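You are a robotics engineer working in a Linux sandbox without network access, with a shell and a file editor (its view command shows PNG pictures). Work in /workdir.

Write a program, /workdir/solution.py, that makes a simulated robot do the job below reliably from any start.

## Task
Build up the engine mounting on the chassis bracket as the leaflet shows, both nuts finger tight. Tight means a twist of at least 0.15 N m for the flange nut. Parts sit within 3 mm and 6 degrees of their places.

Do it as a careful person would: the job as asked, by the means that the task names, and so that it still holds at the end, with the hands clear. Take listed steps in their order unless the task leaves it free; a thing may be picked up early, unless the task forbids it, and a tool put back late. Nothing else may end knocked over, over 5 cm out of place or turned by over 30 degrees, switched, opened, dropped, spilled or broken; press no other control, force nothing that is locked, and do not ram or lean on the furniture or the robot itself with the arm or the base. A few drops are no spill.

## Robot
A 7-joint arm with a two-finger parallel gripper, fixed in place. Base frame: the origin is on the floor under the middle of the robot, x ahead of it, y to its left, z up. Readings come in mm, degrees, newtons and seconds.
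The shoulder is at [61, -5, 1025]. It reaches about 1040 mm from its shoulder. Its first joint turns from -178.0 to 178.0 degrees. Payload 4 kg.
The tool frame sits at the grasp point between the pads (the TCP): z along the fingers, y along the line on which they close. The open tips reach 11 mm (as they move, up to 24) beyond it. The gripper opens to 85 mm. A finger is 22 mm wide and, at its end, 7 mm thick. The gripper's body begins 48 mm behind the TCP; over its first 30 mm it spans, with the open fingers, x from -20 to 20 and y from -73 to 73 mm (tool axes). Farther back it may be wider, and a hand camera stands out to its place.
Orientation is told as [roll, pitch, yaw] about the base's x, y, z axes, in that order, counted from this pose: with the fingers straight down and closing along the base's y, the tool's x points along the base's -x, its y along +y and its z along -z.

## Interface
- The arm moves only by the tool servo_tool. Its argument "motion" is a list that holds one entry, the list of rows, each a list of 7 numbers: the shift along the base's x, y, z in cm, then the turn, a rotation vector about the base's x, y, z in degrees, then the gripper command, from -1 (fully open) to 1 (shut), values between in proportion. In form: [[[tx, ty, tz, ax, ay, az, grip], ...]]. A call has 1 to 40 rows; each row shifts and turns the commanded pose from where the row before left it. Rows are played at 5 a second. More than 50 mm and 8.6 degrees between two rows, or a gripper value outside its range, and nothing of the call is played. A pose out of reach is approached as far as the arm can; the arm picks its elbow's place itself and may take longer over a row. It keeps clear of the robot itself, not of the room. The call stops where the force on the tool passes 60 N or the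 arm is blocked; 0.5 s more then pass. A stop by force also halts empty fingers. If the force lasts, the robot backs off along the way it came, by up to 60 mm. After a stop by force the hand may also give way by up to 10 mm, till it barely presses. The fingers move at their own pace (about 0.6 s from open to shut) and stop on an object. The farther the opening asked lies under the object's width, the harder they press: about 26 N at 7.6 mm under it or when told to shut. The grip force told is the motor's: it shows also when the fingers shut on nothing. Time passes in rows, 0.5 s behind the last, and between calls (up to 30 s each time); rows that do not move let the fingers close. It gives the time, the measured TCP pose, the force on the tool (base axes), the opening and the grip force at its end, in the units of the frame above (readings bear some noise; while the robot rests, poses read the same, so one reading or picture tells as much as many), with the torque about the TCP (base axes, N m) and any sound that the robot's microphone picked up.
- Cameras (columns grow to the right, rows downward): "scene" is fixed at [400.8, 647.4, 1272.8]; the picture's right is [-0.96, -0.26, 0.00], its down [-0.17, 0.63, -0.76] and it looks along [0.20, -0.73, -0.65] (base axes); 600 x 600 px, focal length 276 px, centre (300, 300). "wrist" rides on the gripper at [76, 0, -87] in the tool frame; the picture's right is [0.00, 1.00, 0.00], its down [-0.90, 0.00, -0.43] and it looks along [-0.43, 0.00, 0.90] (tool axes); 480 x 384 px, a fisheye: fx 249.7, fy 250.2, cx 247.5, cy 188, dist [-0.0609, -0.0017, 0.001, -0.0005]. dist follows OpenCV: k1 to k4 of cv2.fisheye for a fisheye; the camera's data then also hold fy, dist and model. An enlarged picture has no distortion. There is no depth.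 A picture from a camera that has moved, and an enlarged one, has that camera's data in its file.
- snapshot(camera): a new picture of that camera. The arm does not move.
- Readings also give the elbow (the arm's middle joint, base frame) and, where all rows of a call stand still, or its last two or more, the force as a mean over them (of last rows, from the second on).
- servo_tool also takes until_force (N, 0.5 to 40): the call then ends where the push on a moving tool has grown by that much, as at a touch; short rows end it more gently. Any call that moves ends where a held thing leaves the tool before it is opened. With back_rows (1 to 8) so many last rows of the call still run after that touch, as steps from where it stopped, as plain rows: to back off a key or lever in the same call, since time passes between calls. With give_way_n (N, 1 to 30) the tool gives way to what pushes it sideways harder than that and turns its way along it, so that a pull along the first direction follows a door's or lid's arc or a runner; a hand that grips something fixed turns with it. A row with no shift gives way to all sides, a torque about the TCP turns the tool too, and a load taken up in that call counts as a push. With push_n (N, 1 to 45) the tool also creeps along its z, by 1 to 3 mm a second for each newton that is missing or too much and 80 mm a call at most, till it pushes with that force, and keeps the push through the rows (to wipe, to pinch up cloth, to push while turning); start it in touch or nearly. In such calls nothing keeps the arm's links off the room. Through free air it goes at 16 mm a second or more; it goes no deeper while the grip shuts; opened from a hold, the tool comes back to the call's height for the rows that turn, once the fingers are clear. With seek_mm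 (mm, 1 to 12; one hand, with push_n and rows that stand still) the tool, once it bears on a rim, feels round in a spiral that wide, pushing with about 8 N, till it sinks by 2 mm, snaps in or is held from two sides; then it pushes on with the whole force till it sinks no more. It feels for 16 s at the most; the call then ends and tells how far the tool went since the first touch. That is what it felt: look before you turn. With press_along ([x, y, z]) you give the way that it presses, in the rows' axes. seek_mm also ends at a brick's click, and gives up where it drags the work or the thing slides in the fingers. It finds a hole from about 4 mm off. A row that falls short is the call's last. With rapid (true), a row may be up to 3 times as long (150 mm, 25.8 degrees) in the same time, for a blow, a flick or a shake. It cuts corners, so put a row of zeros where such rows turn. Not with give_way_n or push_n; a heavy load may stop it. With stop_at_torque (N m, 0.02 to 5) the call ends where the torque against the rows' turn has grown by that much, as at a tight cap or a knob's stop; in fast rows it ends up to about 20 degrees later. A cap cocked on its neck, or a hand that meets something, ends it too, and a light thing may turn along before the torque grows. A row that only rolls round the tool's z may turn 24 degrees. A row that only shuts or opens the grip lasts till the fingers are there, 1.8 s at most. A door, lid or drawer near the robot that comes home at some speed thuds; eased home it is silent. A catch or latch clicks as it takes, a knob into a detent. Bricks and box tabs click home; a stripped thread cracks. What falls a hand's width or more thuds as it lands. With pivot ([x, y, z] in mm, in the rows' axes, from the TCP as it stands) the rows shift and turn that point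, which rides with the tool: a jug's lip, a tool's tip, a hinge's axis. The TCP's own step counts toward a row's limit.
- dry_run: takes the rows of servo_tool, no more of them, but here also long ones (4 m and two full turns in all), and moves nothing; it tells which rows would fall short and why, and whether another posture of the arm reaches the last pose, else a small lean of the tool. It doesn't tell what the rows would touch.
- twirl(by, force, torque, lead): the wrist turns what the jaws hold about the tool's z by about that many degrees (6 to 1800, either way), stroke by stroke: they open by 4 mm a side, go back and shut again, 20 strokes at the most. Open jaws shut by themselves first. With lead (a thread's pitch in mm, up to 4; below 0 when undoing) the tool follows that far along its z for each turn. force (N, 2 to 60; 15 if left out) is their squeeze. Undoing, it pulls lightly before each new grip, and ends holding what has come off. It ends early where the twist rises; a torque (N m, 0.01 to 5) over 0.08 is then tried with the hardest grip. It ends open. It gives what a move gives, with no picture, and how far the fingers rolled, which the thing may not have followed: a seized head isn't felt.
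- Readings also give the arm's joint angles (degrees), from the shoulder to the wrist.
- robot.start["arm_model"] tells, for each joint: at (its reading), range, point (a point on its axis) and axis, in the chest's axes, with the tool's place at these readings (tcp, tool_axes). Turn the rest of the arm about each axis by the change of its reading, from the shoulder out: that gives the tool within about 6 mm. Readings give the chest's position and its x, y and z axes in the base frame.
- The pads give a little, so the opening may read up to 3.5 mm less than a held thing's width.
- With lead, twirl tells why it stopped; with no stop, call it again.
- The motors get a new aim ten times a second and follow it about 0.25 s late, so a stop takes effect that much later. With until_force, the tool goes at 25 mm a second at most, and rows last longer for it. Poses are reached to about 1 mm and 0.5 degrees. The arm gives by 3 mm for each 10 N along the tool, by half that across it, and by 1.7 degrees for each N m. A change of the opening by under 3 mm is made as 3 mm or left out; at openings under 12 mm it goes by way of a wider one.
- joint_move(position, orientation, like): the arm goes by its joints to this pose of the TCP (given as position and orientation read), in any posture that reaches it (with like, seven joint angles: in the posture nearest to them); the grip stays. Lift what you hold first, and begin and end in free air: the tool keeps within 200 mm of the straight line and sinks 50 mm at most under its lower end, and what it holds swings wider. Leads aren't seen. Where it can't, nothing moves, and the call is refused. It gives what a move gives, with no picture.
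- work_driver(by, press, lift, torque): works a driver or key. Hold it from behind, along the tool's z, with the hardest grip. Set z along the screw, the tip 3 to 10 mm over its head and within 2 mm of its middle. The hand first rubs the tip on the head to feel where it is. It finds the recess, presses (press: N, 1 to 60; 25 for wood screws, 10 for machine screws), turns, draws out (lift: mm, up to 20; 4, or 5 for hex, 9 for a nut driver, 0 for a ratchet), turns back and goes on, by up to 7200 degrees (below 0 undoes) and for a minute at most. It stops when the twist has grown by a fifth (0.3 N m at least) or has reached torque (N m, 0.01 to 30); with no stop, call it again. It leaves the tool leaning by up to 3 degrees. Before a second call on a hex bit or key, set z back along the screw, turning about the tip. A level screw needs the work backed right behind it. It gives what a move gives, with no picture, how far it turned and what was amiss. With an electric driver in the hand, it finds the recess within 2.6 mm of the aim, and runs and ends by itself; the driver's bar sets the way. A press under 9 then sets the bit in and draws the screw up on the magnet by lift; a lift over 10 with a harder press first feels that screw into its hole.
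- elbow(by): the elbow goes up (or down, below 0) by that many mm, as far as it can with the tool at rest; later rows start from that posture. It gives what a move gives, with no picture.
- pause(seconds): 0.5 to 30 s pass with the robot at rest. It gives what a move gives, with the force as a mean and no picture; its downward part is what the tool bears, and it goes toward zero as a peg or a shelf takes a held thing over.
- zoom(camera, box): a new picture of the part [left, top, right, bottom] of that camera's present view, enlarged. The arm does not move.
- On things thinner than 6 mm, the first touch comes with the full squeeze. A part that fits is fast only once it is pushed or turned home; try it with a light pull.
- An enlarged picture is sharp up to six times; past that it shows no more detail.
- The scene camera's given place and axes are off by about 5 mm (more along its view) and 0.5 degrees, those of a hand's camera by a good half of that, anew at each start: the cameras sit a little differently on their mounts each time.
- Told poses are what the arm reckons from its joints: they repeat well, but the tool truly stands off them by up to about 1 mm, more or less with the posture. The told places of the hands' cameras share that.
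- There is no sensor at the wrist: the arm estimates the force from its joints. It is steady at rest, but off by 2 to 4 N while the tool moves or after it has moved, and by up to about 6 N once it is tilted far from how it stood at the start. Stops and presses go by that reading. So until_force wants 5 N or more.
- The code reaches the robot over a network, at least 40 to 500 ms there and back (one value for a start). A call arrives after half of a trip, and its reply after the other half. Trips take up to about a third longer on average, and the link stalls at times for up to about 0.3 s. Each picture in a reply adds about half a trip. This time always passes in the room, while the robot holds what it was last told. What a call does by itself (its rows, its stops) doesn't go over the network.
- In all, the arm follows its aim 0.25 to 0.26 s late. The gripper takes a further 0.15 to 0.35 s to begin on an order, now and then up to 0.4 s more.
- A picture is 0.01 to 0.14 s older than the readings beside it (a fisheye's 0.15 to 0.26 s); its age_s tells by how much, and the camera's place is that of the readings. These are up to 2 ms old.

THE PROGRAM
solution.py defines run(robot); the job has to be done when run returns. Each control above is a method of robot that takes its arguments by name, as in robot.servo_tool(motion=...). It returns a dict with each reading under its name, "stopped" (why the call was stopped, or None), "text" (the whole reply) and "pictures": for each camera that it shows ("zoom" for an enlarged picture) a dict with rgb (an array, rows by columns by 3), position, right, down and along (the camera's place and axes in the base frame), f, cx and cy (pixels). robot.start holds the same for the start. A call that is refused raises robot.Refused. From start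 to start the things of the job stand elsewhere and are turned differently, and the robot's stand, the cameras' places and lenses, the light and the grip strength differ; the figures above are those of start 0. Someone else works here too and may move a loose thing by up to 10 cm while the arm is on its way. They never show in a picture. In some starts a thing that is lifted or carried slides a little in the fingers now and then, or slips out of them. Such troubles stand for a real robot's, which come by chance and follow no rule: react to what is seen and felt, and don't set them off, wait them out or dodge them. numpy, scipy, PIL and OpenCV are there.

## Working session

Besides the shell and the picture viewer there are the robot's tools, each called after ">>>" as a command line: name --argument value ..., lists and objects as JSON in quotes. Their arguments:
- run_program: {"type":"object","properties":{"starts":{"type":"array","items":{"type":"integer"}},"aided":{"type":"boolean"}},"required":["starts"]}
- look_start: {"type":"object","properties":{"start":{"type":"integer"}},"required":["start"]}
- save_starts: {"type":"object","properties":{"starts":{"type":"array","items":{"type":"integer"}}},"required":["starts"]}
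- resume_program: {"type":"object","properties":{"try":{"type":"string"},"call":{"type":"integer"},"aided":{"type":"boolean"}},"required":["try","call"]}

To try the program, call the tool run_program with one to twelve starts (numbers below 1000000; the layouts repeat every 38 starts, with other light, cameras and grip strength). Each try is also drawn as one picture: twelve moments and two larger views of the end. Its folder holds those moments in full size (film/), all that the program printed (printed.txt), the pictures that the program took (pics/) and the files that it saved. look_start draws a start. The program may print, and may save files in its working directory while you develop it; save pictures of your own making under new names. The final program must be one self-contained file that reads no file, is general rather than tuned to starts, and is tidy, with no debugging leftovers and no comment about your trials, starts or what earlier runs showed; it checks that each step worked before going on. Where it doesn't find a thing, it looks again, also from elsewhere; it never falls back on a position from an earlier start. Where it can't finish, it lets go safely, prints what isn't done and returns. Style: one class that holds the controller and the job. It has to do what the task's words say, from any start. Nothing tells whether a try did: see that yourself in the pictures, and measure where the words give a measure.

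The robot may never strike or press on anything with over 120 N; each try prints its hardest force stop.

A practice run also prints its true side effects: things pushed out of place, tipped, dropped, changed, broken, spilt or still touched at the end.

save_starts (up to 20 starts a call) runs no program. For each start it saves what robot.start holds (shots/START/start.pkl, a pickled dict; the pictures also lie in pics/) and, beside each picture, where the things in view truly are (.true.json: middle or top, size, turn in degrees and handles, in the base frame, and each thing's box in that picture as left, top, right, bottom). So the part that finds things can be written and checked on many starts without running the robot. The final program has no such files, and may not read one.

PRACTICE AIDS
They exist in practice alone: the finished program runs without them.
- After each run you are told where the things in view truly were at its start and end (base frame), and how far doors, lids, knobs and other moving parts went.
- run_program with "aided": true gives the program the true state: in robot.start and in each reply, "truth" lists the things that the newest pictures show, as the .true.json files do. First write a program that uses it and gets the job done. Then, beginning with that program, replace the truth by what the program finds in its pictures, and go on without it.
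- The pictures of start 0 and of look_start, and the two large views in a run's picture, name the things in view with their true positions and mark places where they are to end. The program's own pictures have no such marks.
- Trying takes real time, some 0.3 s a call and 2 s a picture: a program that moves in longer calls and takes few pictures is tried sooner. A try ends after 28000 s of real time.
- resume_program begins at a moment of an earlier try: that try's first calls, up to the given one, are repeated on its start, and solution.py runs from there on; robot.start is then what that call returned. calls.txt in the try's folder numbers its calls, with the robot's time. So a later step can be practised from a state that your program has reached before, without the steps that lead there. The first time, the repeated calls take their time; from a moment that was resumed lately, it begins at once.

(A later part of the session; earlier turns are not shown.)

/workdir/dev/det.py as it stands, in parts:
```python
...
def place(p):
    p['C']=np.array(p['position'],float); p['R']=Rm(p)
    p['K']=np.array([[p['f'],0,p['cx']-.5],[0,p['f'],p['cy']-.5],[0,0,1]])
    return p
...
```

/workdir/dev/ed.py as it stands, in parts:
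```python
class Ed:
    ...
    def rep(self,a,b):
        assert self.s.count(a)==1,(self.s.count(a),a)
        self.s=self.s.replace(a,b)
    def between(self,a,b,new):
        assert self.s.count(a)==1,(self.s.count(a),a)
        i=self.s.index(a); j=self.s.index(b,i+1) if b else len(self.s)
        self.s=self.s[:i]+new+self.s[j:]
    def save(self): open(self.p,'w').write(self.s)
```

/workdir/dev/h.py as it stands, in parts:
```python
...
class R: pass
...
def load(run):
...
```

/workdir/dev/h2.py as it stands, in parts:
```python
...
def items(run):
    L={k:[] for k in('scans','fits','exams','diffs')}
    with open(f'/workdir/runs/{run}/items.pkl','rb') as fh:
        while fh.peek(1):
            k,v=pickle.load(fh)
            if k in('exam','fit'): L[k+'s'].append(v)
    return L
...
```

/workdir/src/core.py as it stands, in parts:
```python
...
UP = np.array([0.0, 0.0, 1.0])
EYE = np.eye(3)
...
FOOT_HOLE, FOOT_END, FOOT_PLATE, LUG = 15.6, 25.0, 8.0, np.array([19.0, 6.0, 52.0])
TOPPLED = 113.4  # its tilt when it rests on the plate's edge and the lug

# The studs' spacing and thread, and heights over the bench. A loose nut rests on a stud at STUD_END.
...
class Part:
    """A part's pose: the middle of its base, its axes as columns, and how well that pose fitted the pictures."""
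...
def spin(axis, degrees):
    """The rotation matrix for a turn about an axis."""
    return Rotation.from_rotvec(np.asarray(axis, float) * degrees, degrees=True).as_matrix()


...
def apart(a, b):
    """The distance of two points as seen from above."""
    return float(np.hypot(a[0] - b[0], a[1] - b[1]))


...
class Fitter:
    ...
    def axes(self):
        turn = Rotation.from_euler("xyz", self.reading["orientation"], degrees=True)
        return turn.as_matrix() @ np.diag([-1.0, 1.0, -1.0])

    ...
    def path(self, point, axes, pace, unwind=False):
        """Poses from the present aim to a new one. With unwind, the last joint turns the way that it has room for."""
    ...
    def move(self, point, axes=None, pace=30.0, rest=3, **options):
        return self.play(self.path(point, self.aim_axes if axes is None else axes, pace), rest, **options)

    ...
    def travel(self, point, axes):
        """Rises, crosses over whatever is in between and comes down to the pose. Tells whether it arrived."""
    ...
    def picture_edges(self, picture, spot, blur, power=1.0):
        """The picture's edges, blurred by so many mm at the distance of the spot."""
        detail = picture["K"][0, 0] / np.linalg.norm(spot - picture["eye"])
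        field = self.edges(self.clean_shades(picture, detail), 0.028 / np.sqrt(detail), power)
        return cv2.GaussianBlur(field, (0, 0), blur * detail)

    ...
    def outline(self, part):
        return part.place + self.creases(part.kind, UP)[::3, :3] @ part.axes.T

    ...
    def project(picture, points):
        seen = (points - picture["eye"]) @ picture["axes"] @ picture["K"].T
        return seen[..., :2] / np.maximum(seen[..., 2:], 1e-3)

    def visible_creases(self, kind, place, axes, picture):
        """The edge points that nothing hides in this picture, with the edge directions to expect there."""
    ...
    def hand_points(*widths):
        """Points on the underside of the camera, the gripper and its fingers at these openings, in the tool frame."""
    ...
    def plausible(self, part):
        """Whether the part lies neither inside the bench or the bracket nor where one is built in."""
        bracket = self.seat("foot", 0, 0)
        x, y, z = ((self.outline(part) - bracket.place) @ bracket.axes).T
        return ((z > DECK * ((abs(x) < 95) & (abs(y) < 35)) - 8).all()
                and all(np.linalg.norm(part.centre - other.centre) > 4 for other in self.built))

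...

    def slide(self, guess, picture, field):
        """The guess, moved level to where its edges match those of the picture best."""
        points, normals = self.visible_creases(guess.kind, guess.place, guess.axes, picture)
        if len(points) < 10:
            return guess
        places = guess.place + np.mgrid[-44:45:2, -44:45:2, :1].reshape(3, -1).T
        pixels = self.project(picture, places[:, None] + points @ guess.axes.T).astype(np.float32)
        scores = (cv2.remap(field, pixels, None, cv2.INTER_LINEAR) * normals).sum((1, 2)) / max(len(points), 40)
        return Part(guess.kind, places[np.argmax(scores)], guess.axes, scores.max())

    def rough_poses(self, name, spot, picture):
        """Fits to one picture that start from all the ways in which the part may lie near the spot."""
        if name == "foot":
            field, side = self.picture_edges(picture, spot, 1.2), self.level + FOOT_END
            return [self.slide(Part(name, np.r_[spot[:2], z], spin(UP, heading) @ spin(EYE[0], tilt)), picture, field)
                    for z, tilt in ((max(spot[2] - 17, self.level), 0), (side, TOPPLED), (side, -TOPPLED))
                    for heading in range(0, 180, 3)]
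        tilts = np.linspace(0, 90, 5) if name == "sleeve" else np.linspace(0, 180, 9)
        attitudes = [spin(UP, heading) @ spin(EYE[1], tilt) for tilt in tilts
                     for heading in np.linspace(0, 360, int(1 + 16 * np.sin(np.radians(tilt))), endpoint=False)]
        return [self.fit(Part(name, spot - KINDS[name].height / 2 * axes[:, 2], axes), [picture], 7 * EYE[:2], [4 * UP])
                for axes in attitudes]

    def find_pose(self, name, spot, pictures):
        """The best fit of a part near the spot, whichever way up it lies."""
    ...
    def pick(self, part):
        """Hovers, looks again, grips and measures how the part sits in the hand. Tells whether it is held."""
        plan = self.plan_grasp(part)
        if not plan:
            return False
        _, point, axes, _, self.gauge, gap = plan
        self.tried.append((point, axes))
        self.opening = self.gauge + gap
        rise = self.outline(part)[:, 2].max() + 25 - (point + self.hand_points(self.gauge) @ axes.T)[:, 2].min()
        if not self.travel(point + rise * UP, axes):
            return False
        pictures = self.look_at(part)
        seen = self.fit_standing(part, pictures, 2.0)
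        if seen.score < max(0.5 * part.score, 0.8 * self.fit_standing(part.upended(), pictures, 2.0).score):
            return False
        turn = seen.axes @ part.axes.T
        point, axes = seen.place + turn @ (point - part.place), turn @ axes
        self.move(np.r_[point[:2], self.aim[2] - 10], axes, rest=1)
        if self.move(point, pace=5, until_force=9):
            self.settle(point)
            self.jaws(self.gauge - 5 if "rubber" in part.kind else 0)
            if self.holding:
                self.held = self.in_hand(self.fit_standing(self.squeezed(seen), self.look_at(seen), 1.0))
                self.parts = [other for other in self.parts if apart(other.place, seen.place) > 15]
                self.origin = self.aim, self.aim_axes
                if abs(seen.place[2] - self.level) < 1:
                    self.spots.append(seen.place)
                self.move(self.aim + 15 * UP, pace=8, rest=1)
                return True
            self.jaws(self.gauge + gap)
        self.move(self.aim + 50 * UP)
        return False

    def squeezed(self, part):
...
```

```bash
cd /workdir; cat src/dbg.py; cat exp/dropfoot.py; cat dev/h2.py; cat dev/res.py; cat dev/ed.py; ls runs | tail -20
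```

```text
import sys, pickle, time, traceback, copy, base64
np.set_printoptions(suppress=True, linewidth=200, precision=2)


USUAL = {"stopped", "time", "position", "orientation", "force", "mean force", "ft_torque", "gripper_width", "grip_force", "joint angles", "elbow",
         "chest position", "chest axes", "fingers rolled", "strokes", "taken", "text", "pictures", "truth"}


class Counted:
    def __init__(self, robot):
        self.inner, self.start, self.Refused, self.calls = robot, robot.start, robot.Refused, 0

    def __getattr__(self, name):
        method = getattr(self.inner, name)

        def call(**k):
            self.calls += 1
            r = method(**k)
            extra = {a: b for a, b in r.items() if a not in USUAL and not any(w in a for w in ("joints allow", "times; it has", "stopped in row", "stops so far"))}
            if extra:
                print("[extra]", name, extra)
            return r
        return call


class Debug(Fitter):
    shots, fits, scans, states = [], [], [], {}

    def snapshot_state(self, label):
        state = {k: copy.deepcopy(v) for k, v in vars(self).items() if k not in ("robot", "candidates", "reading", "relief", "parts", "studs", "held", "built", "views") and not callable(v)}
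        state["lens"] = {k: (v[..., :0] if k == "rgb" else v) for k, v in self.lens.items()}
        state["relief"] = cv2.imencode(".png", np.clip(self.relief, 0, 255).astype(np.uint8))[1].tobytes()
        for k in ("parts", "studs", "built"):
            state[k] = [copy.deepcopy(vars(p)) for p in getattr(self, k)]
        state["held"] = copy.deepcopy(vars(self.held)) if self.held else None
        self.states[self.robot.calls] = state
        self.note("STATE", self.robot.calls, label)

    def put_on(self, number):
        self.snapshot_state("before put_on " + self.held.kind)
        r = super().put_on(number)
        if not r:
            self.note("FAIL put_on", self.held.kind)
        return r

    def look_closer(self, doubts):
        self.note("FAIL doubts", len(doubts), *[(p.place[:2].round().tolist(), round(p.score, 2)) for p in doubts if p.score > 0.33])
        return super().look_closer(doubts)

    def look_for(self, kind):
        self.snapshot_state("look_for " + kind)
        return super().look_for(kind)

    def sits(self, *a):
        r = super().sits(*a)
        self.note("sits", *a, r)
        return r

    summary = []

    def note(self, *values):
        if str(values[0]).split()[0] in ("DONE", "DROPPED", "FAIL") or values[0] == "gap" and values[1] > 2.8 or values[0] == "sits" and not values[-1]:
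            self.summary.append(" ".join(str(np.round(v)) if isinstance(v, (float, np.ndarray)) else str(v) for v in values[:3 - (values[0] == "gap")]))
        print(f"[{self.reading['time']:.0f}]", *[np.round(v, 2) if isinstance(v, (float, np.ndarray)) else v for v in values])

    def let_go(self):
        p = self.in_room(self.held)
        if apart(p.place, self.middle) < 70:
            self.note("gap", p.place[2] - self.level - (STUD_END if p.kind == "nut" else KINDS[p.kind].seat), self.reading["force"], self.reading["stopped"])
        super().let_go()

    def twirl(self, number, height, by, torque):
        z = self.grasp_pose(Part("nut", self.seat("nut", number, height).place, EYE), 7, 21, 0)[0][2]
        r = super().twirl(number, height, by, torque)
        self.note("twirl", z - self.position[2] + 15, "torque for" if r[1] else None, r[0], self.width)
        return r

    def stand_back(self):
        self.note("DONE" if len(self.built) == 13 else "FAIL", len(self.built))
        super().stand_back()

    def play(self, poses, rest, **options):
        try:
            ok = super().play(poses, rest, **options)
        except Dropped:
            self.note("DROPPED", self.held.kind, self.position - self.middle)
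            raise
        if not ok and not (options.get("until_force") and "as much as was asked" in str(self.reading["stopped"])):
            self.note("  short", poses[-1][0], self.position, self.reading["stopped"], self.reading["joint angles"], self.reading["force"])
        return ok

    def jaws(self, opening):
        super().jaws(opening)
        self.note("  jaws", opening, self.width, self.reading["grip_force"], self.reading["force"])

    def best_bracket(self, pictures, around):
        r = super().best_bracket(pictures, around)
        self.note("bracket", self.level, *r)
        return r

    def survey(self):
        r = super().survey()
        self.note("level", self.level, self.mount_error, *[(s.place.round(1).tolist(), round(s.score, 2)) for s in self.studs])
        return r

    def detect(self, pictures, grid):
        r = super().detect(pictures, grid)
        self.note("detect", " ".join(f"{p.kind.replace(' ', '_')}({(p.place - self.middle) @ self.sideways:.0f},{(p.place - self.middle) @ self.inward:.0f}){p.score:.2f}" for p in r))
        return r

    def stereo(self, *a, **k):
        r = super().stereo(*a, **k)
        self.dump("scan", r)
        return r

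    def plan_grasp(self, part):
        r = super().plan_grasp(part)
        if not r:
            self.note("FAIL no plan", part.kind, part.place, part.tilt)
            return r
        self.note("plan", part.kind, part.place, "tilt", part.tilt, "reach", round(apart(part.place, self.shoulder)), "twist", round(wrap(self.heading(r[2]) - self.azimuth(part.place))),
                  (round(float(np.degrees(np.arcsin(r[2][2, 0])))), *r[4:]))
        return r

    exams, diffs = [], []

    def truth(self, name):
        word = {"c": "cup washer", "r": "rubber cushion", "s": "sleeve", "n": "flange nut", "f": "engine arm"}[name[0]]
        return [{k: v for k, v in t.items() if k not in ("box", "size")} for t in self.robot.snapshot(camera="wrist").get("truth", []) if word in str(t.get("name"))] if "truth" in self.robot.start or "truth" in self.reading else []

    def find_pose(self, name, spot, pictures):
        self.quiet, t = True, time.time()
        r = super().find_pose(name, spot, pictures)
        self.quiet = False
        truth = []
        self.note(f"exam{len(self.exams)}", name, spot, "->", r.centre, "tilt", r.tilt, "score", r.score, "cpu", time.time() - t, *[t for t in truth if apart(t["centre"], r.centre) < 60])
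        self.exams.append(self.dump("exam", (name, spot, pictures, vars(r), truth, len(self.built))))
        return r

    def changes(self, before, after, reach):
        r = super().changes(before, after, reach)
        self.note(f"changes{len(self.diffs)}", *[a.round() for a in r])
        self.diffs.append(self.dump("diff", (before, after)))
        return r

    def set_down(self):
        self.note("set_down", self.origin[0], "lean", np.degrees(np.arcsin(self.origin[1][2, 0])), "tilt", np.degrees(np.arccos(np.clip((self.origin[1] @ self.held.axes)[2, 2], -1, 1))))
        super().set_down()

    quiet = False

    def plan_placing(self, goal):
        r = super().plan_placing(goal)
        self.note("placing", wrap(r - self.stud_heading()), "lean", np.degrees(np.arccos(np.clip(-self.held.axes[2, 2], -1, 1))))
        return r

    def route(self, point, axes, pace):
        r = super().route(point, axes, pace)
        if self.held and len(r[0]) > 4:
            mid = r[0][len(r[0]) // 2] - r[0][0]
            self.note("  route", len(r[0]), "bow", mid @ flat(bearing(point - self.aim) + 90), "top", r[0][:, 2].max() - self.level)
        return r

    def unflip_wrist(self):
        if self.flipped:
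            self.note("unflip", self.reading["joint angles"])
        super().unflip_wrist()

    def close_up(self, point, radius):
        p = super().close_up(point, radius)
        p["close"] = True
        return p

    def fit(self, part, pictures, shifts, turns=()):
        r = super().fit(part, pictures, shifts, turns)
        if pictures and pictures[0].get("close") and not self.quiet:
            pictures[0]["built"] = len(self.built)
            turn = Rotation.from_matrix(r.axes @ part.axes.T).as_rotvec(degrees=True)
            self.note(f"  fit{len(self.fits)}", part.kind, r.score, "shift", (r.place - part.place) @ self.axes, "turn", turn @ self.axes, "w", self.width)
            self.fits.append(self.dump("fit", (vars(part), vars(r), pictures, np.array(shifts), np.array(turns))))
        return r

    def dump(self, kind, item):
        with open("items.pkl", "ab") as out:
            pickle.dump((kind, item), out)

    def save(self):
        pickle.dump(self.states, open("states.pkl", "wb"))
        state = {k: v for k, v in vars(self).items() if k not in ("robot", "candidates", "lens", "reading", "views") and not callable(v)}
        for k in ("parts", "studs", "built"):
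            state[k] = [vars(p) for p in state.get(k, [])]
        state["held"] = vars(self.held) if self.held else None
        pickle.dump(dict(state=state), open("log.pkl", "wb"))


def run(robot):
    f = Debug(Counted(robot))
    try:
        f.job()
    except Exception:
        print("[FAIL]", traceback.format_exc().strip().splitlines()[-1] if isinstance(sys.exc_info()[1], Stuck) else traceback.format_exc())
        f.summary.append(repr(sys.exc_info()[1]))
    print(" " * 2500)
    f.save()


def experiment(f):
    stands = [(f.middle + a * f.sideways + b * f.inward, 370, slant) for a, b, slant in ((-20, -50, 0), (-190, -50, 0), (-190, 150, 22), (90, 150, 22), (150, -50, 0))]
    f.views = [(s, f.stereo(*s)) for s in stands]
    f.built_before = list(f.built)
    put_on, rng = f.put_on, np.random.default_rng(SEED)
    todo = []

    def dropping(number):
        if not todo:
            return put_on(number)
        u, n, turn = todo.pop()
        goal = f.seat("foot", 0, STUD_TOP + 12).place + u * f.sideways + n * f.inward
        f.travel(*f.holding_pose(goal, f.plan_placing(f.seat("foot", 0, 49).place) + turn))
        f.note("FAIL test drop", u, n, turn)
        f.held = None
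        f.jaws(30)
        raise Dropped

    f.put_on = dropping
    for trial in range(TRIALS):
        todo.append((round(rng.uniform(-25, 25)), round(rng.choice([-1, 1]) * rng.uniform(5, 35)), round(rng.uniform(-25, 25))))
        try:
            if trial:
                f.built = list(f.built_before)
                seat = f.fit_standing(f.seat("foot", 0, 49), f.views_of("foot", f.seat("foot", 0, 60).place)[:1], 1.0)
                find = f.find
                first = [seat]
                f.find = lambda name, lost: find(name, lost)
                assert f.pick(seat)
                f.move(f.aim + 45 * UP, pace=6)
                f.origin = None
                f.stamp_assembly()
                where = f.spots[-2 if len(f.spots) > 6 else -1]
                plans = [(abs(t) / 30, *f.holding_pose(sp, f.azimuth(sp) + t), np.r_[f.outline(f.held), f.hand_points(25)]) for sp in f.spots for t in range(-120, 121, 15)]
                f.origin = f.choose(plans)[1:3]
                f.set_down()
                f.scan((np.r_[f.hints[0][:2], f.level], 330, 0))
                f.views = [(s, f.stereo(*s)) for s in stands]
                del f.find
            f.build_in("foot", 0)
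            f.summary.append("ok")
        except Stuck as e:
            f.note("FAIL", str(e))
            break
    del f.put_on
    f.stand_back()
    print(" " * 2500)
    print(f.summary)


SEED, TRIALS = 1, 6
from h import *
def items(run):
    L={k:[] for k in('scans','fits','exams','diffs')}
    with open(f'/workdir/runs/{run}/items.pkl','rb') as fh:
        while fh.peek(1):
            k,v=pickle.load(fh)
            if k in('exam','fit'): L[k+'s'].append(v)
    return L
def overlay(f,r,p,label,size=300):
    im=cv2.resize(p['rgb'],(size,size),interpolation=cv2.INTER_AREA); k=size/np.array(p['rgb'].shape[1::-1])
    pts,_=f.visible_creases(r.kind,r.place,r.axes,p)
    for q in (f.project(p,r.place+pts@r.axes.T)+.5)*k-.5: cv2.circle(im,tuple(np.round(q*8).astype(int)),4,(255,0,255),-1,cv2.LINE_AA,3)
    cv2.putText(im,label,(2,14),0,0.5,(0,255,0),1); return im
"""res.py RUN CALL experiment.py : solution.py that restores the state and runs experiment(f)"""
import sys,pickle,base64,zlib
run,call,exp=sys.argv[1],int(sys.argv[2]),sys.argv[3]
st=pickle.load(open(f'/workdir/runs/{run}/states.pkl','rb'))[call]
b=base64.b64encode(zlib.compress(pickle.dumps(st))).decode()
src=open('/workdir/src/core.py').read()+open('/workdir/src/dbg.py').read()+'\n\n'+open(exp).read()+f'''

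STATE = "{b}"


def run(robot):
    import zlib
    st = pickle.loads(zlib.decompress(base64.b64decode(STATE)))
    f = Debug.__new__(Debug)
    vars(f).update(dict(views=[], candidates=[], spots=[], hints=[], misses=[], tried=[], origin=None, gauge=0.0))
    vars(f).update(st)
    f.robot, f.reading = Counted(robot), robot.start
    f.arm_length -= 25.0 * ({int(run[:3])} < 25)
    f.robot.calls = {call}
    f.relief = cv2.imdecode(np.frombuffer(st["relief"], np.uint8), 0).astype(np.float32)
    f.parts, f.studs, f.built = ([Part(**p) for p in st[k]] for k in ("parts", "studs", "built"))
    f.held = Part(**st["held"]) if st["held"] else None
    try:
        experiment(f)
    except Exception:
        traceback.print_exc()
    f.save()
'''
open('/workdir/solution.py','w').write(src)
class Ed:
    def __init__(self,p): self.p=p; self.s=open(p).read()
    def rep(self,a,b):
        assert self.s.count(a)==1,(self.s.count(a),a)
        self.s=self.s.replace(a,b)
    def between(self,a,b,new):
        assert self.s.count(a)==1,(self.s.count(a),a)
        i=self.s.index(a); j=self.s.index(b,i+1) if b else len(self.s)
        self.s=self.s[:i]+new+self.s[j:]
    def save(self): open(self.p,'w').write(self.s)
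040_start11
040_start42
040_start57
040_start80
041_start11
041_start194
041_start57
041_start80
042_start115
042_start125
042_start194
042_start80
042_start85
042_start86
042_start87
042_start89
042_start90
042_start91
043_start194
044_start115
```

```bash
cd /workdir; cp src/core.py solution.py; cat dev/h.py; cat dev/cmpexams.py; grep -n "exam\|plan\|FAIL\|short\|jaws\|DROPPED\|set_down\|sits" runs/044_start115/printed.txt | cut -c1-230 | head -150
```

```text
import sys,pickle,time,numpy as np,cv2
sys.path.insert(0,'/workdir/dev'); sys.path.insert(0,'/workdir/src')
from geo import montage
import core
from core import *
np.set_printoptions(suppress=True,linewidth=200,precision=2)
STARTS=(0,1,2,3,4,5,6,12,14,15,19)
class R: pass
def fitter(s):
    r=R(); r.start=pickle.load(open(f'/workdir/shots/{s}/start.pkl','rb')); return Fitter(r)
def survey(s,cal=True):
    f=fitter(s); L=pickle.load(open(f'/workdir/runs/010_start{s}/log.pkl','rb'))
    f.middle,f.inward=L['middle'],L['inward']; f.level=f.middle[2]
    P=[p for pair in L['pairs'] for side in pair for p in side]; low=[p for side in L['low'] for p in side]
    if cal:
        x=pickle.load(open('/workdir/dev/cal.pkl','rb'))[s]; f.mount_error,f.level=x[:6],x[6]; f.middle[2]=f.level
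        for p in P+low: f.place_camera(p,f.mount_error)
    return f,L,P,low
def draw(f,kind,place,axes,p,size=240,r=42,label=''):
    pts,_=f.visible_creases(kind,place,axes,p)
    mid=place+axes[:,2]*{'sleeve':25,'stud':45,'foot':15}.get(kind,8)
    c=f.project(p,mid); k=size/(2*r*p['K'][0,0]/np.linalg.norm(mid-p['eye']))
    M=np.array([[k,0,size/2-k*c[0]],[0,k,size/2-k*c[1]]])
    im=cv2.warpAffine(p['rgb'],M,(size,size),flags=cv2.INTER_CUBIC)
    for q in f.project(p,place+pts@axes.T)@M[:,:2].T+M[:,2]: cv2.circle(im,tuple(np.round(q*8).astype(int)),4,(255,0,255),-1,cv2.LINE_AA,3)
    cv2.putText(im,label,(2,14),0,0.45,(0,255,0),1)
    return im

def load(run):
    import os
    d=f'/workdir/runs/{run}/'; L=pickle.load(open(d+'log.pkl','rb'))
    if os.path.exists(d+'items.pkl'):
        for k in('scans','fits','exams','diffs'): L[k]=[]
        with open(d+'items.pkl','rb') as fh:
            while fh.peek(1):
                k,v=pickle.load(fh); L[k+'s'].append(v)
    return L
from h import *
import importlib
E=pickle.load(open('/workdir/dev/exams.pkl','rb'))
mod=importlib.import_module(sys.argv[1]); sel=sys.argv[2]; part,parts=int(sys.argv[3]),int(sys.argv[4])
E=[e for e in E if sel=='all' or sel in e['name']][part::parts]
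cv2.setNumThreads(1)
r0=R(); r0.start=pickle.load(open('/workdir/shots/0/start.pkl','rb'))
for e in E:
    f=mod.Fitter(r0); f.level=e['level']; f.studs=[mod.Part(**p) for p in e['studs']]; f.built=[mod.Part(**p) for p in e['built']]
    if e['name'] not in mod.KINDS: continue
    t=time.time(); r=f.find_pose(e['name'],e['spot'],e['pics']); t=time.time()-t
    o=mod.Part(**e['old'])
    print(f"{e['run']}:{e['i']} {e['name']:12s} old {o.score:.2f} t{o.tilt:4.0f} new {r.score:.2f} t{r.tilt:4.0f} moved {np.linalg.norm(o.centre-r.centre):5.1f} off {apart(r.centre,e['spot']):4.0f} z {r.centre[2]-f.level:4.0f} {'ok' if f.plausible(r) else 'IMPL'} {t:.0f}s",flush=True)
3:[584] plan foot [536.98 106.7  720.62] tilt 0.0 reach 484 twist 34 (0, 12, 16)
6:[602]   jaws 0 12.0 35.1 [2.7, -2.0, -0.2]
10:[609] FAIL test drop 1 9 22
11:[611]   jaws 30 29.6 0.0 [0.6, -1.4, -1.7]
13:[613] sits foot 0 49 False
16:[640] exam0 foot [503.01 298.76 758.12] -> [516.39 309.81 777.01] tilt 22.92 score 0.86 cpu 13.53
18:[659] plan foot [507.21 305.55 753.07] tilt 22.92 reach 536 twist -13 (-23, 12, 16)
21:[682]   jaws 0 12.0 35.2 [0.6, -1.6, -0.2]
30:[706]   jaws 25.0 24.8 0.1 [1.4, -0.9, -0.5]
32:[710] sits foot 0 49 True
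34:[730] plan foot [480.28 276.31 769.62] tilt 0.0 reach 498 twist -78 (0, 12, 16)
37:[743]   jaws 0 12.0 35.0 [-0.5, -1.2, 1.3]
39:[747] set_down [517.86 488.36 773.1 ] lean -0.1 tilt 0.0
41:[758]   jaws 25.0 24.8 0.0 [1.5, -0.8, -0.5]
45:[805] plan foot [518.11 487.53 720.62] tilt 0.0 reach 664 twist -105 (15, 12, 16)
48:[825]   jaws 0 12.0 34.6 [0.3, -0.6, -1.6]
52:[833] FAIL test drop -9 18 16
53:[835]   jaws 30 29.6 0.1 [1.6, -0.8, -1.9]
55:[838] sits foot 0 49 False
58:[864] exam1 foot [493.1  311.51 744.51] -> [493.04 311.68 758.36] tilt 19.88 score 0.41 cpu 12.81
59:[890] exam2 foot [498.31 494.48 720.62] -> [522.54 524.95 737.26] tilt 109.24 score 0.27 cpu 15.25
60:[918] exam3 foot [518.11 487.53 746.62] -> [538.05 512.97 737.46] tilt 106.94 score 0.29 cpu 17.82
63:[960] exam4 foot [481.42 308.2  777.52] -> [505.19 316.99 780.42] tilt 33.83 score 0.87 cpu 14.44
65:[980] plan foot [493.71 308.17 758.82] tilt 33.83 reach 527 twist -34 (-15, 12, 16)
68:[1004]   jaws 0 12.0 34.2 [-0.9, -1.7, -1.0]
77:[1025]   jaws 25.0 24.8 0.1 [1.0, -0.1, -1.3]
79:[1029] sits foot 0 49 True
81:[1049] plan foot [479.82 276.5  769.62] tilt 0.0 reach 497 twist 102 (0, 12, 16)
84:[1067]   jaws 0 12.0 34.5 [0.9, -0.2, -1.1]
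86:[1071] set_down [312.84 321.64 773.4 ] lean 0.0 tilt 0.0
88:[1081]   jaws 25.0 24.8 0.1 [-1.0, -1.3, -1.3]
92:[1124] plan foot [313.17 321.42 720.62] tilt 0.0 reach 404 twist 0 (0, 12, 16)
95:[1146]   jaws 0 12.0 34.8 [0.3, -1.3, -0.5]
99:[1153] FAIL test drop -5 6 13
100:[1154]   jaws 30 30.0 0.3 [0.0, -1.3, -1.8]
102:[1157] sits foot 0 49 False
105:[1184] exam5 foot [520.72 388.84 744.51] -> [550.11 376.54 741.69] tilt 104.1 score 0.76 cpu 16.55
107:[1206] plan foot [560.7  399.43 748.02] tilt 104.1 reach 635 twist 27 (40, np.float64(38.0), 16)
110:[1228]   jaws 0 38.0 34.7 [1.0, 1.0, -1.4]
113:[1231] set_down [320.64 326.44 770.16] lean -42.0 tilt 22.71
115:[1246]   jaws 51.0 51.6 0.0 [-0.2, -1.4, -0.2]
116:[1261] exam6 foot [312.75 321.43 754.69] -> [317.07 324.73 749.26] tilt 6.92 score 0.87 cpu 15.83
118:[1282] plan foot [319.52 326.67 723.45] tilt 6.92 reach 412 twist 76 (0, 12, 16)
121:[1302]   jaws 0 12.0 34.3 [0.7, -1.8, 0.3]
130:[1327]   jaws 25.0 24.8 0.1 [1.0, -0.4, -0.8]
132:[1331] sits foot 0 49 True
134:[1351] plan foot [480.41 276.63 769.62] tilt 0.0 reach 498 twist -78 (0, 12, 16)
137:[1364]   jaws 0 12.0 34.9 [-0.2, -0.1, -0.4]
139:[1368] set_down [313.27 321.36 773.2 ] lean -0.1 tilt 0.0
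141:[1377]   jaws 25.0 24.8 0.0 [0.6, -0.5, -1.2]
145:[1421] plan foot [313.52 322.33 720.62] tilt 0.0 reach 405 twist 0 (0, 12, 16)
148:[1443]   jaws 0 12.0 35.1 [0.7, -2.2, -1.7]
152:[1449] FAIL test drop 2 15 14
153:[1451]   jaws 30 29.6 0.0 [0.4, -0.6, -2.9]
155:[1454] sits foot 0 49 False
158:[1480] exam7 foot [424.39 276.25 736.66] -> [448.46 268.97 729.69] tilt 113.98 score 0.41 cpu 13.99
159:[1507] exam8 foot [313.52 322.33 746.62] -> [320.92 291.   739.85] tilt 2.25 score 0.2 cpu 14.21
162:[1544] exam9 foot [482.98 306.7  772.25] -> [503.97 312.03 781.59] tilt 25.83 score 0.56 cpu 9.26
164:[1559] plan foot [493.17 308.63 758.18] tilt 25.83 reach 527 twist 139 (23, 12, 9)
167:[1593] exam10 foot [503.97 312.03 781.59] -> [504.06 311.91 781.65] tilt 25.43 score 0.61 cpu 10.53
169:[1608] plan foot [493.34 308.81 758.17] tilt 25.43 reach 527 twist 139 (23, 12, 9)
172:[1642] exam11 foot [504.06 311.91 781.65] -> [505.43 317.   780.29] tilt 34.21 score 0.89 cpu 11.01
174:[1658] plan foot [493.93 307.97 758.79] tilt 34.21 reach 527 twist -34 (-15, 12, 9)
177:[1686] exam12 foot [505.43 317.   780.29] -> [498.98 312.45 783.13] tilt 17.8 score 0.41 cpu 12.08
180:[1722] exam13 foot [491.48 306.84 751.64] -> [494.17 309.8  767.59] tilt 9.62 score 0.37 cpu 14.26
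181:[1749] exam14 foot [311.94 323.58 720.62] -> [309.85 334.4  733.32] tilt 117.17 score 0.17 cpu 15.47
184:[1789] exam15 foot [483.48 308.92 771.43] -> [500.88 315.8  775.76] tilt 30.45 score 0.52 cpu 14.08
185:[1815] exam16 foot [628.69 395.9  783.48] -> [670.87 456.28 736.  ] tilt 116.6 score 0.24 cpu 17.06
186:[1846] exam17 foot [816.43 107.03 720.62] -> [793.06 101.36 741.8 ] tilt 113.51 score 0.16 cpu 17.59
189:[1892] exam18 foot [476.39 279.98 783.09] -> [480.78 277.02 787.36] tilt 2.51 score 0.34 cpu 16.53
190:[1922] exam19 foot [319.41 318.37 728.79] -> [347.42 331.53 736.78] tilt 119.74 score 0.19 cpu 17.87
191:[1953] exam20 foot [653.58  41.77 728.79] -> [677.61  48.94 718.09] tilt 118.18 score 0.25 cpu 17.6
192:[1989] exam21 foot [-108.98  572.08  728.79] -> [-61.95 532.27 750.01] tilt 3.48 score 0.3 cpu 16.18
196:[2035] exam22 foot [436.91 387.7  736.74] -> [456.15 356.02 734.64] tilt 109.31 score 0.24 cpu 14.76
197:[2064] exam23 foot [483.98 -26.43 728.86] -> [472.23 -70.38 750.26] tilt 3.52 score 0.17 cpu 14.79
198:[2092] exam24 foot [654.19 -11.99 799.99] -> [652.53 -30.24 767.71] tilt 2.27 score 0.28 cpu 16.56
201:[2134] exam25 foot [535.2  309.96 736.52] -> [501.97 324.19 770.36] tilt 31.07 score 0.4 cpu 17.51
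202:[2166] exam26 foot [826.31 -49.22 720.62] -> [763.65 -85.66 750.54] tilt 109.54 score 0.1 cpu 16.8
212:[2248] FAIL doubts 1
213:[2248] FAIL no foot was found
214:[2248] FAIL 6
216:['FAIL test drop 1 9', 'sits foot 0', 'ok', 'FAIL test drop -9 18', 'sits foot 0', 'ok', 'FAIL test drop -5 6', 'sits foot 0', 'ok', 'FAIL test drop 2 15', 'sits foot 0', 'FAIL doubts 1', 'FAIL no foot was found', 'FAIL 6']
```

```bash
cd /workdir; sed -n 156,180p runs/044_start115/printed.txt | cut -c1-260; grep -n "" runs/044_start115/calls.txt | awk -F'[ ,]' '1' | sed -n 1,3p | cut -c1-300; python - <<'E'
import re
for l in open('/workdir/runs/044_start115/calls.txt'):
    m=re.search(r'(\d+\.\d) s',l)
    if m and 1555<float(m.group(1))<1580: print(l[:260].rstrip())
E
```

```text
[1461] detect cup_down(253,-2)0.94 rubber_down(-243,-106)0.82 rubber_down(264,-124)0.79
[1461] changes4 [424. 276. 737.]
[1480] exam7 foot [424.39 276.25 736.66] -> [448.46 268.97 729.69] tilt 113.98 score 0.41 cpu 13.99
[1507] exam8 foot [313.52 322.33 746.62] -> [320.92 291.   739.85] tilt 2.25 score 0.2 cpu 14.21
[1527] detect cup_down(253,-2)0.95 nut(262,151)0.66
[1527] changes5 [483. 307. 772.]
[1544] exam9 foot [482.98 306.7  772.25] -> [503.97 312.03 781.59] tilt 25.83 score 0.56 cpu 9.26
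[1559] detect cup_down(253,-2)0.95 cup_down(-241,-18)0.93 nut(20,133)0.79 nut(261,151)0.65
[1559] plan foot [493.17 308.63 758.18] tilt 25.83 reach 527 twist 139 (23, 12, 9)
[1571]   fit53 foot 0.62 shift [-0.67 -1.12 -0.06] turn [-0.17  0.08  0.39] w 21.6
[1571]   fit54 foot 0.37 shift [8.31 2.99 3.01] turn [ 0.41 -0.2  -0.94] w 21.6
[1593] exam10 foot [503.97 312.03 781.59] -> [504.06 311.91 781.65] tilt 25.43 score 0.61 cpu 10.53
[1608] detect cup_down(253,-2)0.94 cup_down(-241,-18)0.94 nut(19,133)0.74 nut(261,151)0.64
[1608] plan foot [493.34 308.81 758.17] tilt 25.43 reach 527 twist 139 (23, 12, 9)
[1620]   fit55 foot 0.62 shift [-1.27 -0.06 -0.55] turn [ 0.32 -0.14 -0.72] w 20.8
[1620]   fit56 foot 0.3 shift [5.44 3.17 1.79] turn [ 0.01 -0.   -0.02] w 20.8
[1642] exam11 foot [504.06 311.91 781.65] -> [505.43 317.   780.29] tilt 34.21 score 0.89 cpu 11.01
[1658] detect cup_down(253,-2)0.95 cup_down(-241,-18)0.93 rubber_down(-244,-106)0.81 nut(20,133)0.78 nut(261,151)0.66
[1658] plan foot [493.93 307.97 758.79] tilt 34.21 reach 527 twist -34 (-15, 12, 9)
[1667]   fit57 foot 0.91 shift [ 0.77 -0.07 -0.26] turn [-0.03  0.04 -0.1 ] w 21.2
[1667]   fit58 foot 0.32 shift [-4.39 -0.64  1.04] turn [-0.09  0.13 -0.31] w 21.2
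[1686] exam12 foot [505.43 317.   780.29] -> [498.98 312.45 783.13] tilt 17.8 score 0.41 cpu 12.08
[1704] detect cup_down(-241,-18)0.97 cup_down(253,-2)0.94 rubber_down(-244,-106)0.83 rubber_down(263,-124)0.81 nut(20,133)0.71
[1704] changes6 [491. 307. 752.] [312. 324. 721.]
[1722] exam13 foot [491.48 306.84 751.64] -> [494.17 309.8  767.59] tilt 9.62 score 0.37 cpu 14.26
1:1 1.0 s servo_tool
2:2 2.2 s servo_tool
3:3 9.0 s servo_tool
1120 1556.6 s servo_tool
1121 1556.9 s zoom
1122 1557.0 s zoom
1123 1557.2 s zoom
1124 1558.8 s servo_tool
1125 1558.9 s zoom
1126 1559.1 s zoom
1127 1559.2 s zoom
1128 1568.6 s servo_tool
1129 1570.6 s servo_tool
1130 1570.7 s zoom
1131 1571.9 s servo_tool
1132 1574.0 s servo_tool
1133 1575.5 s servo_tool
1134 1577.2 s servo_tool
```

```bash
cd /workdir; cat > dev/foot5.py <<'E'
from h2 import *
import importlib
cv2.setNumThreads(1)
L=items('044_start115'); st=pickle.load(open('/workdir/runs/044_start115/log.pkl','rb'))['state']
r0=R(); r0.start=pickle.load(open('/workdir/shots/0/start.pkl','rb'))
class V(Fitter):
    def slide(self, guess, picture, field, lifts):
        points, normals = (entries[::2] for entries in self.visible_creases(guess.kind, guess.place, guess.axes, picture))
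        if len(points) < 10:
            return guess
        sight = (picture["eye"] - guess.place) / (picture["eye"] - guess.place)[2]
        places = guess.place + (np.mgrid[-40:41:STEP, -40:41:STEP, :1].reshape(3, -1).T + np.multiply.outer(lifts, sight)[:, None]).reshape(-1, 3)
        seen = ((places - picture["eye"]) @ picture["axes"] @ picture["K"].T).astype(np.float32)[:, None] + (points @ guess.axes.T @ picture["axes"] @ picture["K"].T).astype(np.float32)
        pixels = seen[..., :2] / seen[..., 2:]
        scores = cv2.remap(field, pixels, None, cv2.INTER_LINEAR).reshape(len(places), -1) @ normals.ravel().astype(np.float32) / max(len(points), 40)
        return Part(guess.kind, places[np.argmax(scores)], guess.axes, scores.max())
    def rough_poses(self, name, spot, picture):
        field = self.picture_edges(picture, spot, BLUR)
        out=[]
        for pitch, roll, lifts in ATT:
            for heading in range(0, 360 if pitch else 180, HS):
                out.append(self.slide(Part(name, np.r_[spot[:2], self.level+lifts[0]], spin(UP, heading) @ spin(EYE[1], pitch) @ spin(EYE[0], roll)), picture, field, np.array(lifts)-lifts[0]))
        return out
STEP,BLUR,HS=2.5,1.3,4
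ATT=[(0,0,(0,28,48)),(0,TOPPLED,(25,)),(0,-TOPPLED,(25,))]+[(0,r,(20,40)) for r in (-25,25)]+[(22,r,(20,40)) for r in (-20,0,20)]
if __name__=='__main__':
  for i in map(int,sys.argv[1:]):
    name,spot,pics,old,_,nb=L['exams'][i]
    f=V(r0); f.level=st['level']; f.studs=[Part(**p) for p in st['studs']]; f.built=[Part(**p) for p in st['built']][:6]
    t=time.time(); r=f.find_pose(name,spot,pics); t=time.time()-t
    o=Part(**old); e=Rotation.from_matrix(r.axes).as_euler('ZYX',degrees=True)
    print(i,f"old {o.score:.2f} t{o.tilt:4.0f} new {r.score:.2f} t{r.tilt:4.0f}",r.centre,'z',round(r.place[2]-f.level),'ypr',e,'off',round(apart(r.place,spot)),f.plausible(r),f'{t:.0f}s',flush=True)
E
cd dev; (python foot5.py 0 1 4 5 6 7 9 > /tmp/a.txt 2>&1 &); python foot5.py 10 11 12 13 15 18 25; sleep 10; cat /tmp/a.txt
```

```text
Traceback (most recent call last):
  File "/workdir/dev/foot5.py", line 4, in <module>
    L=items('044_start115'); st=pickle.load(open('/workdir/runs/044_start115/log.pkl','rb'))['state']
                                            ~~~~^^^^^^^^^^^^^^^^^^^^^^^^^^^^^^^^^^^^^^^^^^^
FileNotFoundError: [Errno 2] No such file or directory: '/workdir/runs/044_start115/log.pkl'Traceback (most recent call last):
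  File "/workdir/dev/foot5.py", line 4, in <module>
    L=items('044_start115'); st=pickle.load(open('/workdir/runs/044_start115/log.pkl','rb'))['state']
                                            ~~~~^^^^^^^^^^^^^^^^^^^^^^^^^^^^^^^^^^^^^^^^^^^
FileNotFoundError: [Errno 2] No such file or directory: '/workdir/runs/044_start115/log.pkl'
```

```bash
cd /workdir/dev; sed -i "s#st=pickle.load(open('/workdir/runs/044_start115/log.pkl','rb'))\['state'\]#st=pickle.load(open('/workdir/runs/042_start115/states.pkl','rb'))[398]#" foot5.py; (python foot5.py 0 1 4 5 6 7 9 > /tmp/a.txt 2>&1 &); python foot5.py 10 11 12 13 15 18 25; sleep 10; cat /tmp/a.txt
```

```text
10 old 0.61 t  25 new 0.89 t  35 [505.18 316.92 780.42] z 38 ypr [ -9.99  24.54 -25.05] off 11 True 22s
11 old 0.89 t  34 new 0.88 t  34 [505.45 317.   780.27] z 38 ypr [ -9.72  24.53 -24.62] off 11 True 21s
12 old 0.41 t  18 new 0.88 t  34 [505.19 317.14 780.42] z 38 ypr [ -9.37  24.51 -24.16] off 15 True 20s
13 old 0.37 t  10 new 0.90 t  34 [505.26 317.29 780.07] z 38 ypr [ -9.35  24.47 -24.1 ] off 3 True 20s
15 old 0.52 t  30 new 0.88 t  34 [505.46 317.16 779.98] z 38 ypr [ -9.4   24.4  -24.13] off 11 True 20s
18 old 0.34 t   3 new 0.88 t  34 [505.6  317.09 780.09] z 38 ypr [ -9.4   24.36 -24.16] off 33 True 21s
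25 old 0.40 t  31 new 0.89 t  34 [505.84 316.98 780.03] z 38 ypr [170.62 -24.33  24.2 ] off 41 True 21s
0 old 0.86 t  23 new 0.86 t  23 [516.39 309.81 777.03] z 32 ypr [21.29 22.89 -1.39] off 8 True 23s
1 old 0.41 t  20 new 0.87 t  34 [505.22 317.23 780.08] z 38 ypr [ -9.18  24.73 -24.02] off 3 True 20s
4 old 0.87 t  34 new 0.88 t  34 [505.25 316.99 780.32] z 38 ypr [ -9.16  24.71 -23.9 ] off 12 True 20s
5 old 0.76 t 104 new 0.77 t 104 [550.09 376.53 741.7 ] z 27 ypr [ 155.24   -0.3  -104.03] off 41 True 20s
6 old 0.87 t   7 new 0.87 t   7 [317.06 324.74 749.26] z 3 ypr [127.67  -0.08  -6.9 ] off 9 True 19s
7 old 0.41 t 114 new 0.28 t  98 [427.01 227.39 744.8 ] z 28 ypr [135.4   -7.58 -97.75] off 37 True 22s
9 old 0.56 t  26 new 0.56 t  28 [503.62 312.57 779.28] z 36 ypr [-10.7   24.32 -14.98] off 9 True 20s
```

```bash
cd /workdir; python - <<'E'
import sys; sys.path.insert(0,'dev')
from ed import Ed
e=Ed('src/core.py')
e.between('    def slide(self, guess, picture, field):','        tilts = np.linspace(0, 90, 5)','''    def slide(self, name, spot, axes, heights, picture, field):
        """The part in this attitude, at the place near the spot and the height that match the picture's edges best."""
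        rises = (self.level + np.array(heights) - spot[2]) / (picture["eye"] - spot)[2]
        middles = spot + rises[:, None] * (picture["eye"] - spot)
        points, normals = (entries[::2] for entries in self.visible_creases(name, middles.mean(0), axes, picture))
        if len(points) < 10:
            return Part(name, spot, axes)
        places = (middles[:, None] + np.mgrid[-45:46:2.5, -45:46:2.5, :1].reshape(3, -1).T).reshape(-1, 3)
        pixels = self.project(picture, places[:, None] + points @ axes.T).astype(np.float32)
        scores = (cv2.remap(field, pixels, None, cv2.INTER_LINEAR) * normals).sum((1, 2)) / max(len(points), 40)
        return Part(name, places[np.argmax(scores)], axes, scores.max())

    def rough_poses(self, name, spot, picture):
        """Fits to one picture that start from all the ways in which the part may lie near the spot."""
        if name == "foot":
            field = self.picture_edges(picture, spot, 1.3)
            return [self.slide(name, spot, spin(UP, heading) @ spin(EYE[1], pitch) @ spin(EYE[0], roll), heights,
                               picture, field) for pitch, roll, heights in FOOT_LIES for heading in range(0, 360, 4)
                    if heading < 180 or pitch or roll]
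''')
e.rep('''TOPPLED = 113.4  # its tilt when it rests on the plate's edge and the lug
''','''
# How it may come to lie (pitch, roll, heights of its base): upright, toppled, leaning on something or hung on a stud.
FOOT_LIES = [(0, 0, (0, 28, 48)), (0, 113, (25,)), (0, 24, (20, 40))] + [(24, roll, (20, 40)) for roll in (-24, 0, 24)]
''')
e.rep('''        rise = self.outline(part)[:, 2].max() + 25 - (point + self.hand_points(self.gauge) @ axes.T)[:, 2].min()
        if not self.travel(point + rise * UP, axes):
''','''        rise = self.outline(part)[:, 2].max() + 25 - (point + self.hand_points(self.gauge) @ axes.T)[:, 2].min()
        along_pads = (UP - axes[2, 1] * axes[:, 1]) / (1 - axes[2, 1] ** 2)
        if not self.travel(point + rise * along_pads, axes):
''')
e.rep('''        self.move(np.r_[point[:2], self.aim[2] - 10], axes, rest=1)
''','''        self.move(point + (self.aim[2] - 10 - point[2]) * along_pads, axes, rest=1)
''')
e.rep('''        self.move(self.aim + 50 * UP)
        return False
''','''        self.move(self.aim + 50 * along_pads)
        return False
''')
e.save()
E
grep -n TOPPLED src/*.py; cd dev; python - <<'E'
s=open('foot5.py').read()
a=s.index('class V'); b=s.index("if __name__")
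open('foot6.py','w').write(s[:a]+'V=Fitter\n'+s[b:])
E
(python foot6.py 0 1 4 5 6 7 9 > /tmp/a.txt 2>&1 &); python foot6.py 10 11 12 13 15 18 25; sleep 10; cat /tmp/a.txt
```

```text
10 old 0.61 t  25 new 0.89 t  34 [505.19 316.92 780.43] z 38 ypr [ -9.99  24.53 -25.05] off 11 True 21s
11 old 0.89 t  34 new 0.88 t  34 [505.45 317.   780.26] z 38 ypr [ -9.71  24.53 -24.62] off 11 True 21s
12 old 0.41 t  18 new 0.88 t  34 [505.2  317.15 780.44] z 38 ypr [ -9.38  24.52 -24.15] off 15 True 21s
13 old 0.37 t  10 new 0.90 t  34 [505.27 317.29 780.07] z 38 ypr [ -9.35  24.5  -24.1 ] off 3 True 20s
15 old 0.52 t  30 new 0.88 t  34 [505.47 317.16 779.99] z 38 ypr [ -9.4   24.4  -24.13] off 11 True 20s
18 old 0.34 t   3 new 0.88 t  34 [505.6  317.09 780.09] z 38 ypr [ -9.39  24.36 -24.16] off 33 True 20s
25 old 0.40 t  31 new 0.89 t  34 [505.77 317.   780.03] z 38 ypr [170.6  -24.28  24.24] off 41 True 20s
0 old 0.86 t  23 new 0.86 t  23 [516.39 309.81 777.02] z 32 ypr [21.28 22.88 -1.42] off 8 True 21s
1 old 0.41 t  20 new 0.87 t  34 [505.21 317.23 780.08] z 38 ypr [ -9.19  24.71 -24.04] off 3 True 21s
4 old 0.87 t  34 new 0.88 t  34 [505.25 316.99 780.31] z 38 ypr [ -9.17  24.72 -23.91] off 12 True 21s
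5 old 0.76 t 104 new 0.77 t 104 [550.1  376.51 741.75] z 27 ypr [-24.83   0.1  104.03] off 41 True 21s
6 old 0.87 t   7 new 0.87 t   7 [317.07 324.73 749.28] z 3 ypr [127.67  -0.09  -6.92] off 9 True 20s
7 old 0.41 t 114 new 0.42 t  81 [472.73 260.08 726.31] z 2 ypr [135.08  -0.15  81.4 ] off 46 False 21s
9 old 0.56 t  26 new 0.90 t  35 [505.16 317.01 780.13] z 38 ypr [-10.66  24.58 -26.15] off 11 True 20s
```

```bash
cd /workdir; sed -i 's/^    del f.put_on$/    del f.put_on, f.built_before/; s/^SEED, TRIALS = 1, 6/SEED, TRIALS = 2, 7/' exp/dropfoot.py; (python dev/cmpexams.py core foot 0 2 > /tmp/a.txt 2>&1 &); python dev/cmpexams.py core foot 1 2; sleep 25; cat /tmp/a.txt; python dev/res.py 042_start125 328 exp/dropfoot.py; tail -3 exp/dropfoot.py
```

```text
042_start194:0 foot         old 0.61 t  20 new 0.86 t 113 moved 170.1 off   42 z   16 ok 22s
042_start194:2 foot         old 0.54 t  58 new 0.86 t 113 moved  40.7 off   58 z   15 ok 21s
042_start194:4 foot         old 0.23 t  26 new 0.26 t  24 moved  11.1 off   54 z   49 ok 19s
042_start194:6 foot         old 0.52 t  57 new 0.85 t 113 moved  40.4 off   42 z   16 ok 20s
042_start194:8 foot         old 0.17 t  18 new 0.13 t  27 moved 149.9 off   47 z   60 ok 19s
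023_start2:9 foot         old 0.89 t  14 new 0.90 t  14 moved   0.0 off   29 z   44 ok 20s
042_start194:1 foot         old 0.26 t   6 new 0.84 t 113 moved  17.8 off   33 z   16 ok 21s
042_start194:3 foot         old 0.18 t  19 new 0.15 t  25 moved 155.7 off   49 z   72 ok 19s
042_start194:5 foot         old 0.22 t  15 new 0.15 t   5 moved  17.6 off   57 z   46 ok 19s
042_start194:7 foot         old 0.21 t   7 new 0.12 t  37 moved  83.8 off   50 z   71 ok 19s


SEED, TRIALS = 2, 7
```

>>> resume_program --try "042_start125" --call 328

```text
start 125: the program crashed; ended at 2726 s after 1326 calls; force stops 0; side effects: pebble tipped; pebble was pushed out of place; picture: runs/045_start125/film.png
truly, at the start (base frame, mm): 
truly, at the end (base frame, mm): 
                                                                                                                                                                                                                                                                                                                                                                                                                                                                                                                                                                                                                                                                                                                                                                                                                                                                                                                                                                                                                                                                                                                                                                                                                                                                                                                                                                                                                                                                                                                                                                                                                                                            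   
['FAIL test drop -12 -29', 'sits foot 0', 'ok', 'FAIL test drop 5 -27', 'sits foot 0', 'ok', 'FAIL test drop -22 25', 'sits foot 0', 'ok', 'FAIL test drop -17 -18', 'sits foot 0', 'ok', 'FAIL test drop -4 -34', 'sits foot 0', 'ok', 'FAIL test drop -5 11', 'sits foot 0', 'ok', 'FAIL test drop 1 28', 'sits foot 0', 'ok', 'FAIL 7']
Traceback (most recent call last):
  File "solution.py", line 1644, in run
    f.save()
    ~~~~~~^^
  File "solution.py", line 1550, in save
    pickle.dump(self.states, open("states.pkl", "wb"))
    ~~~~~~~~~~~^^^^^^^^^^^^^^^^^^^^^^^^^^^^^^^^^^^^^^^
_pickle.PicklingError: Can't pickle <class '<run_path>.Part'>: import of module '<run_path>' failed
```

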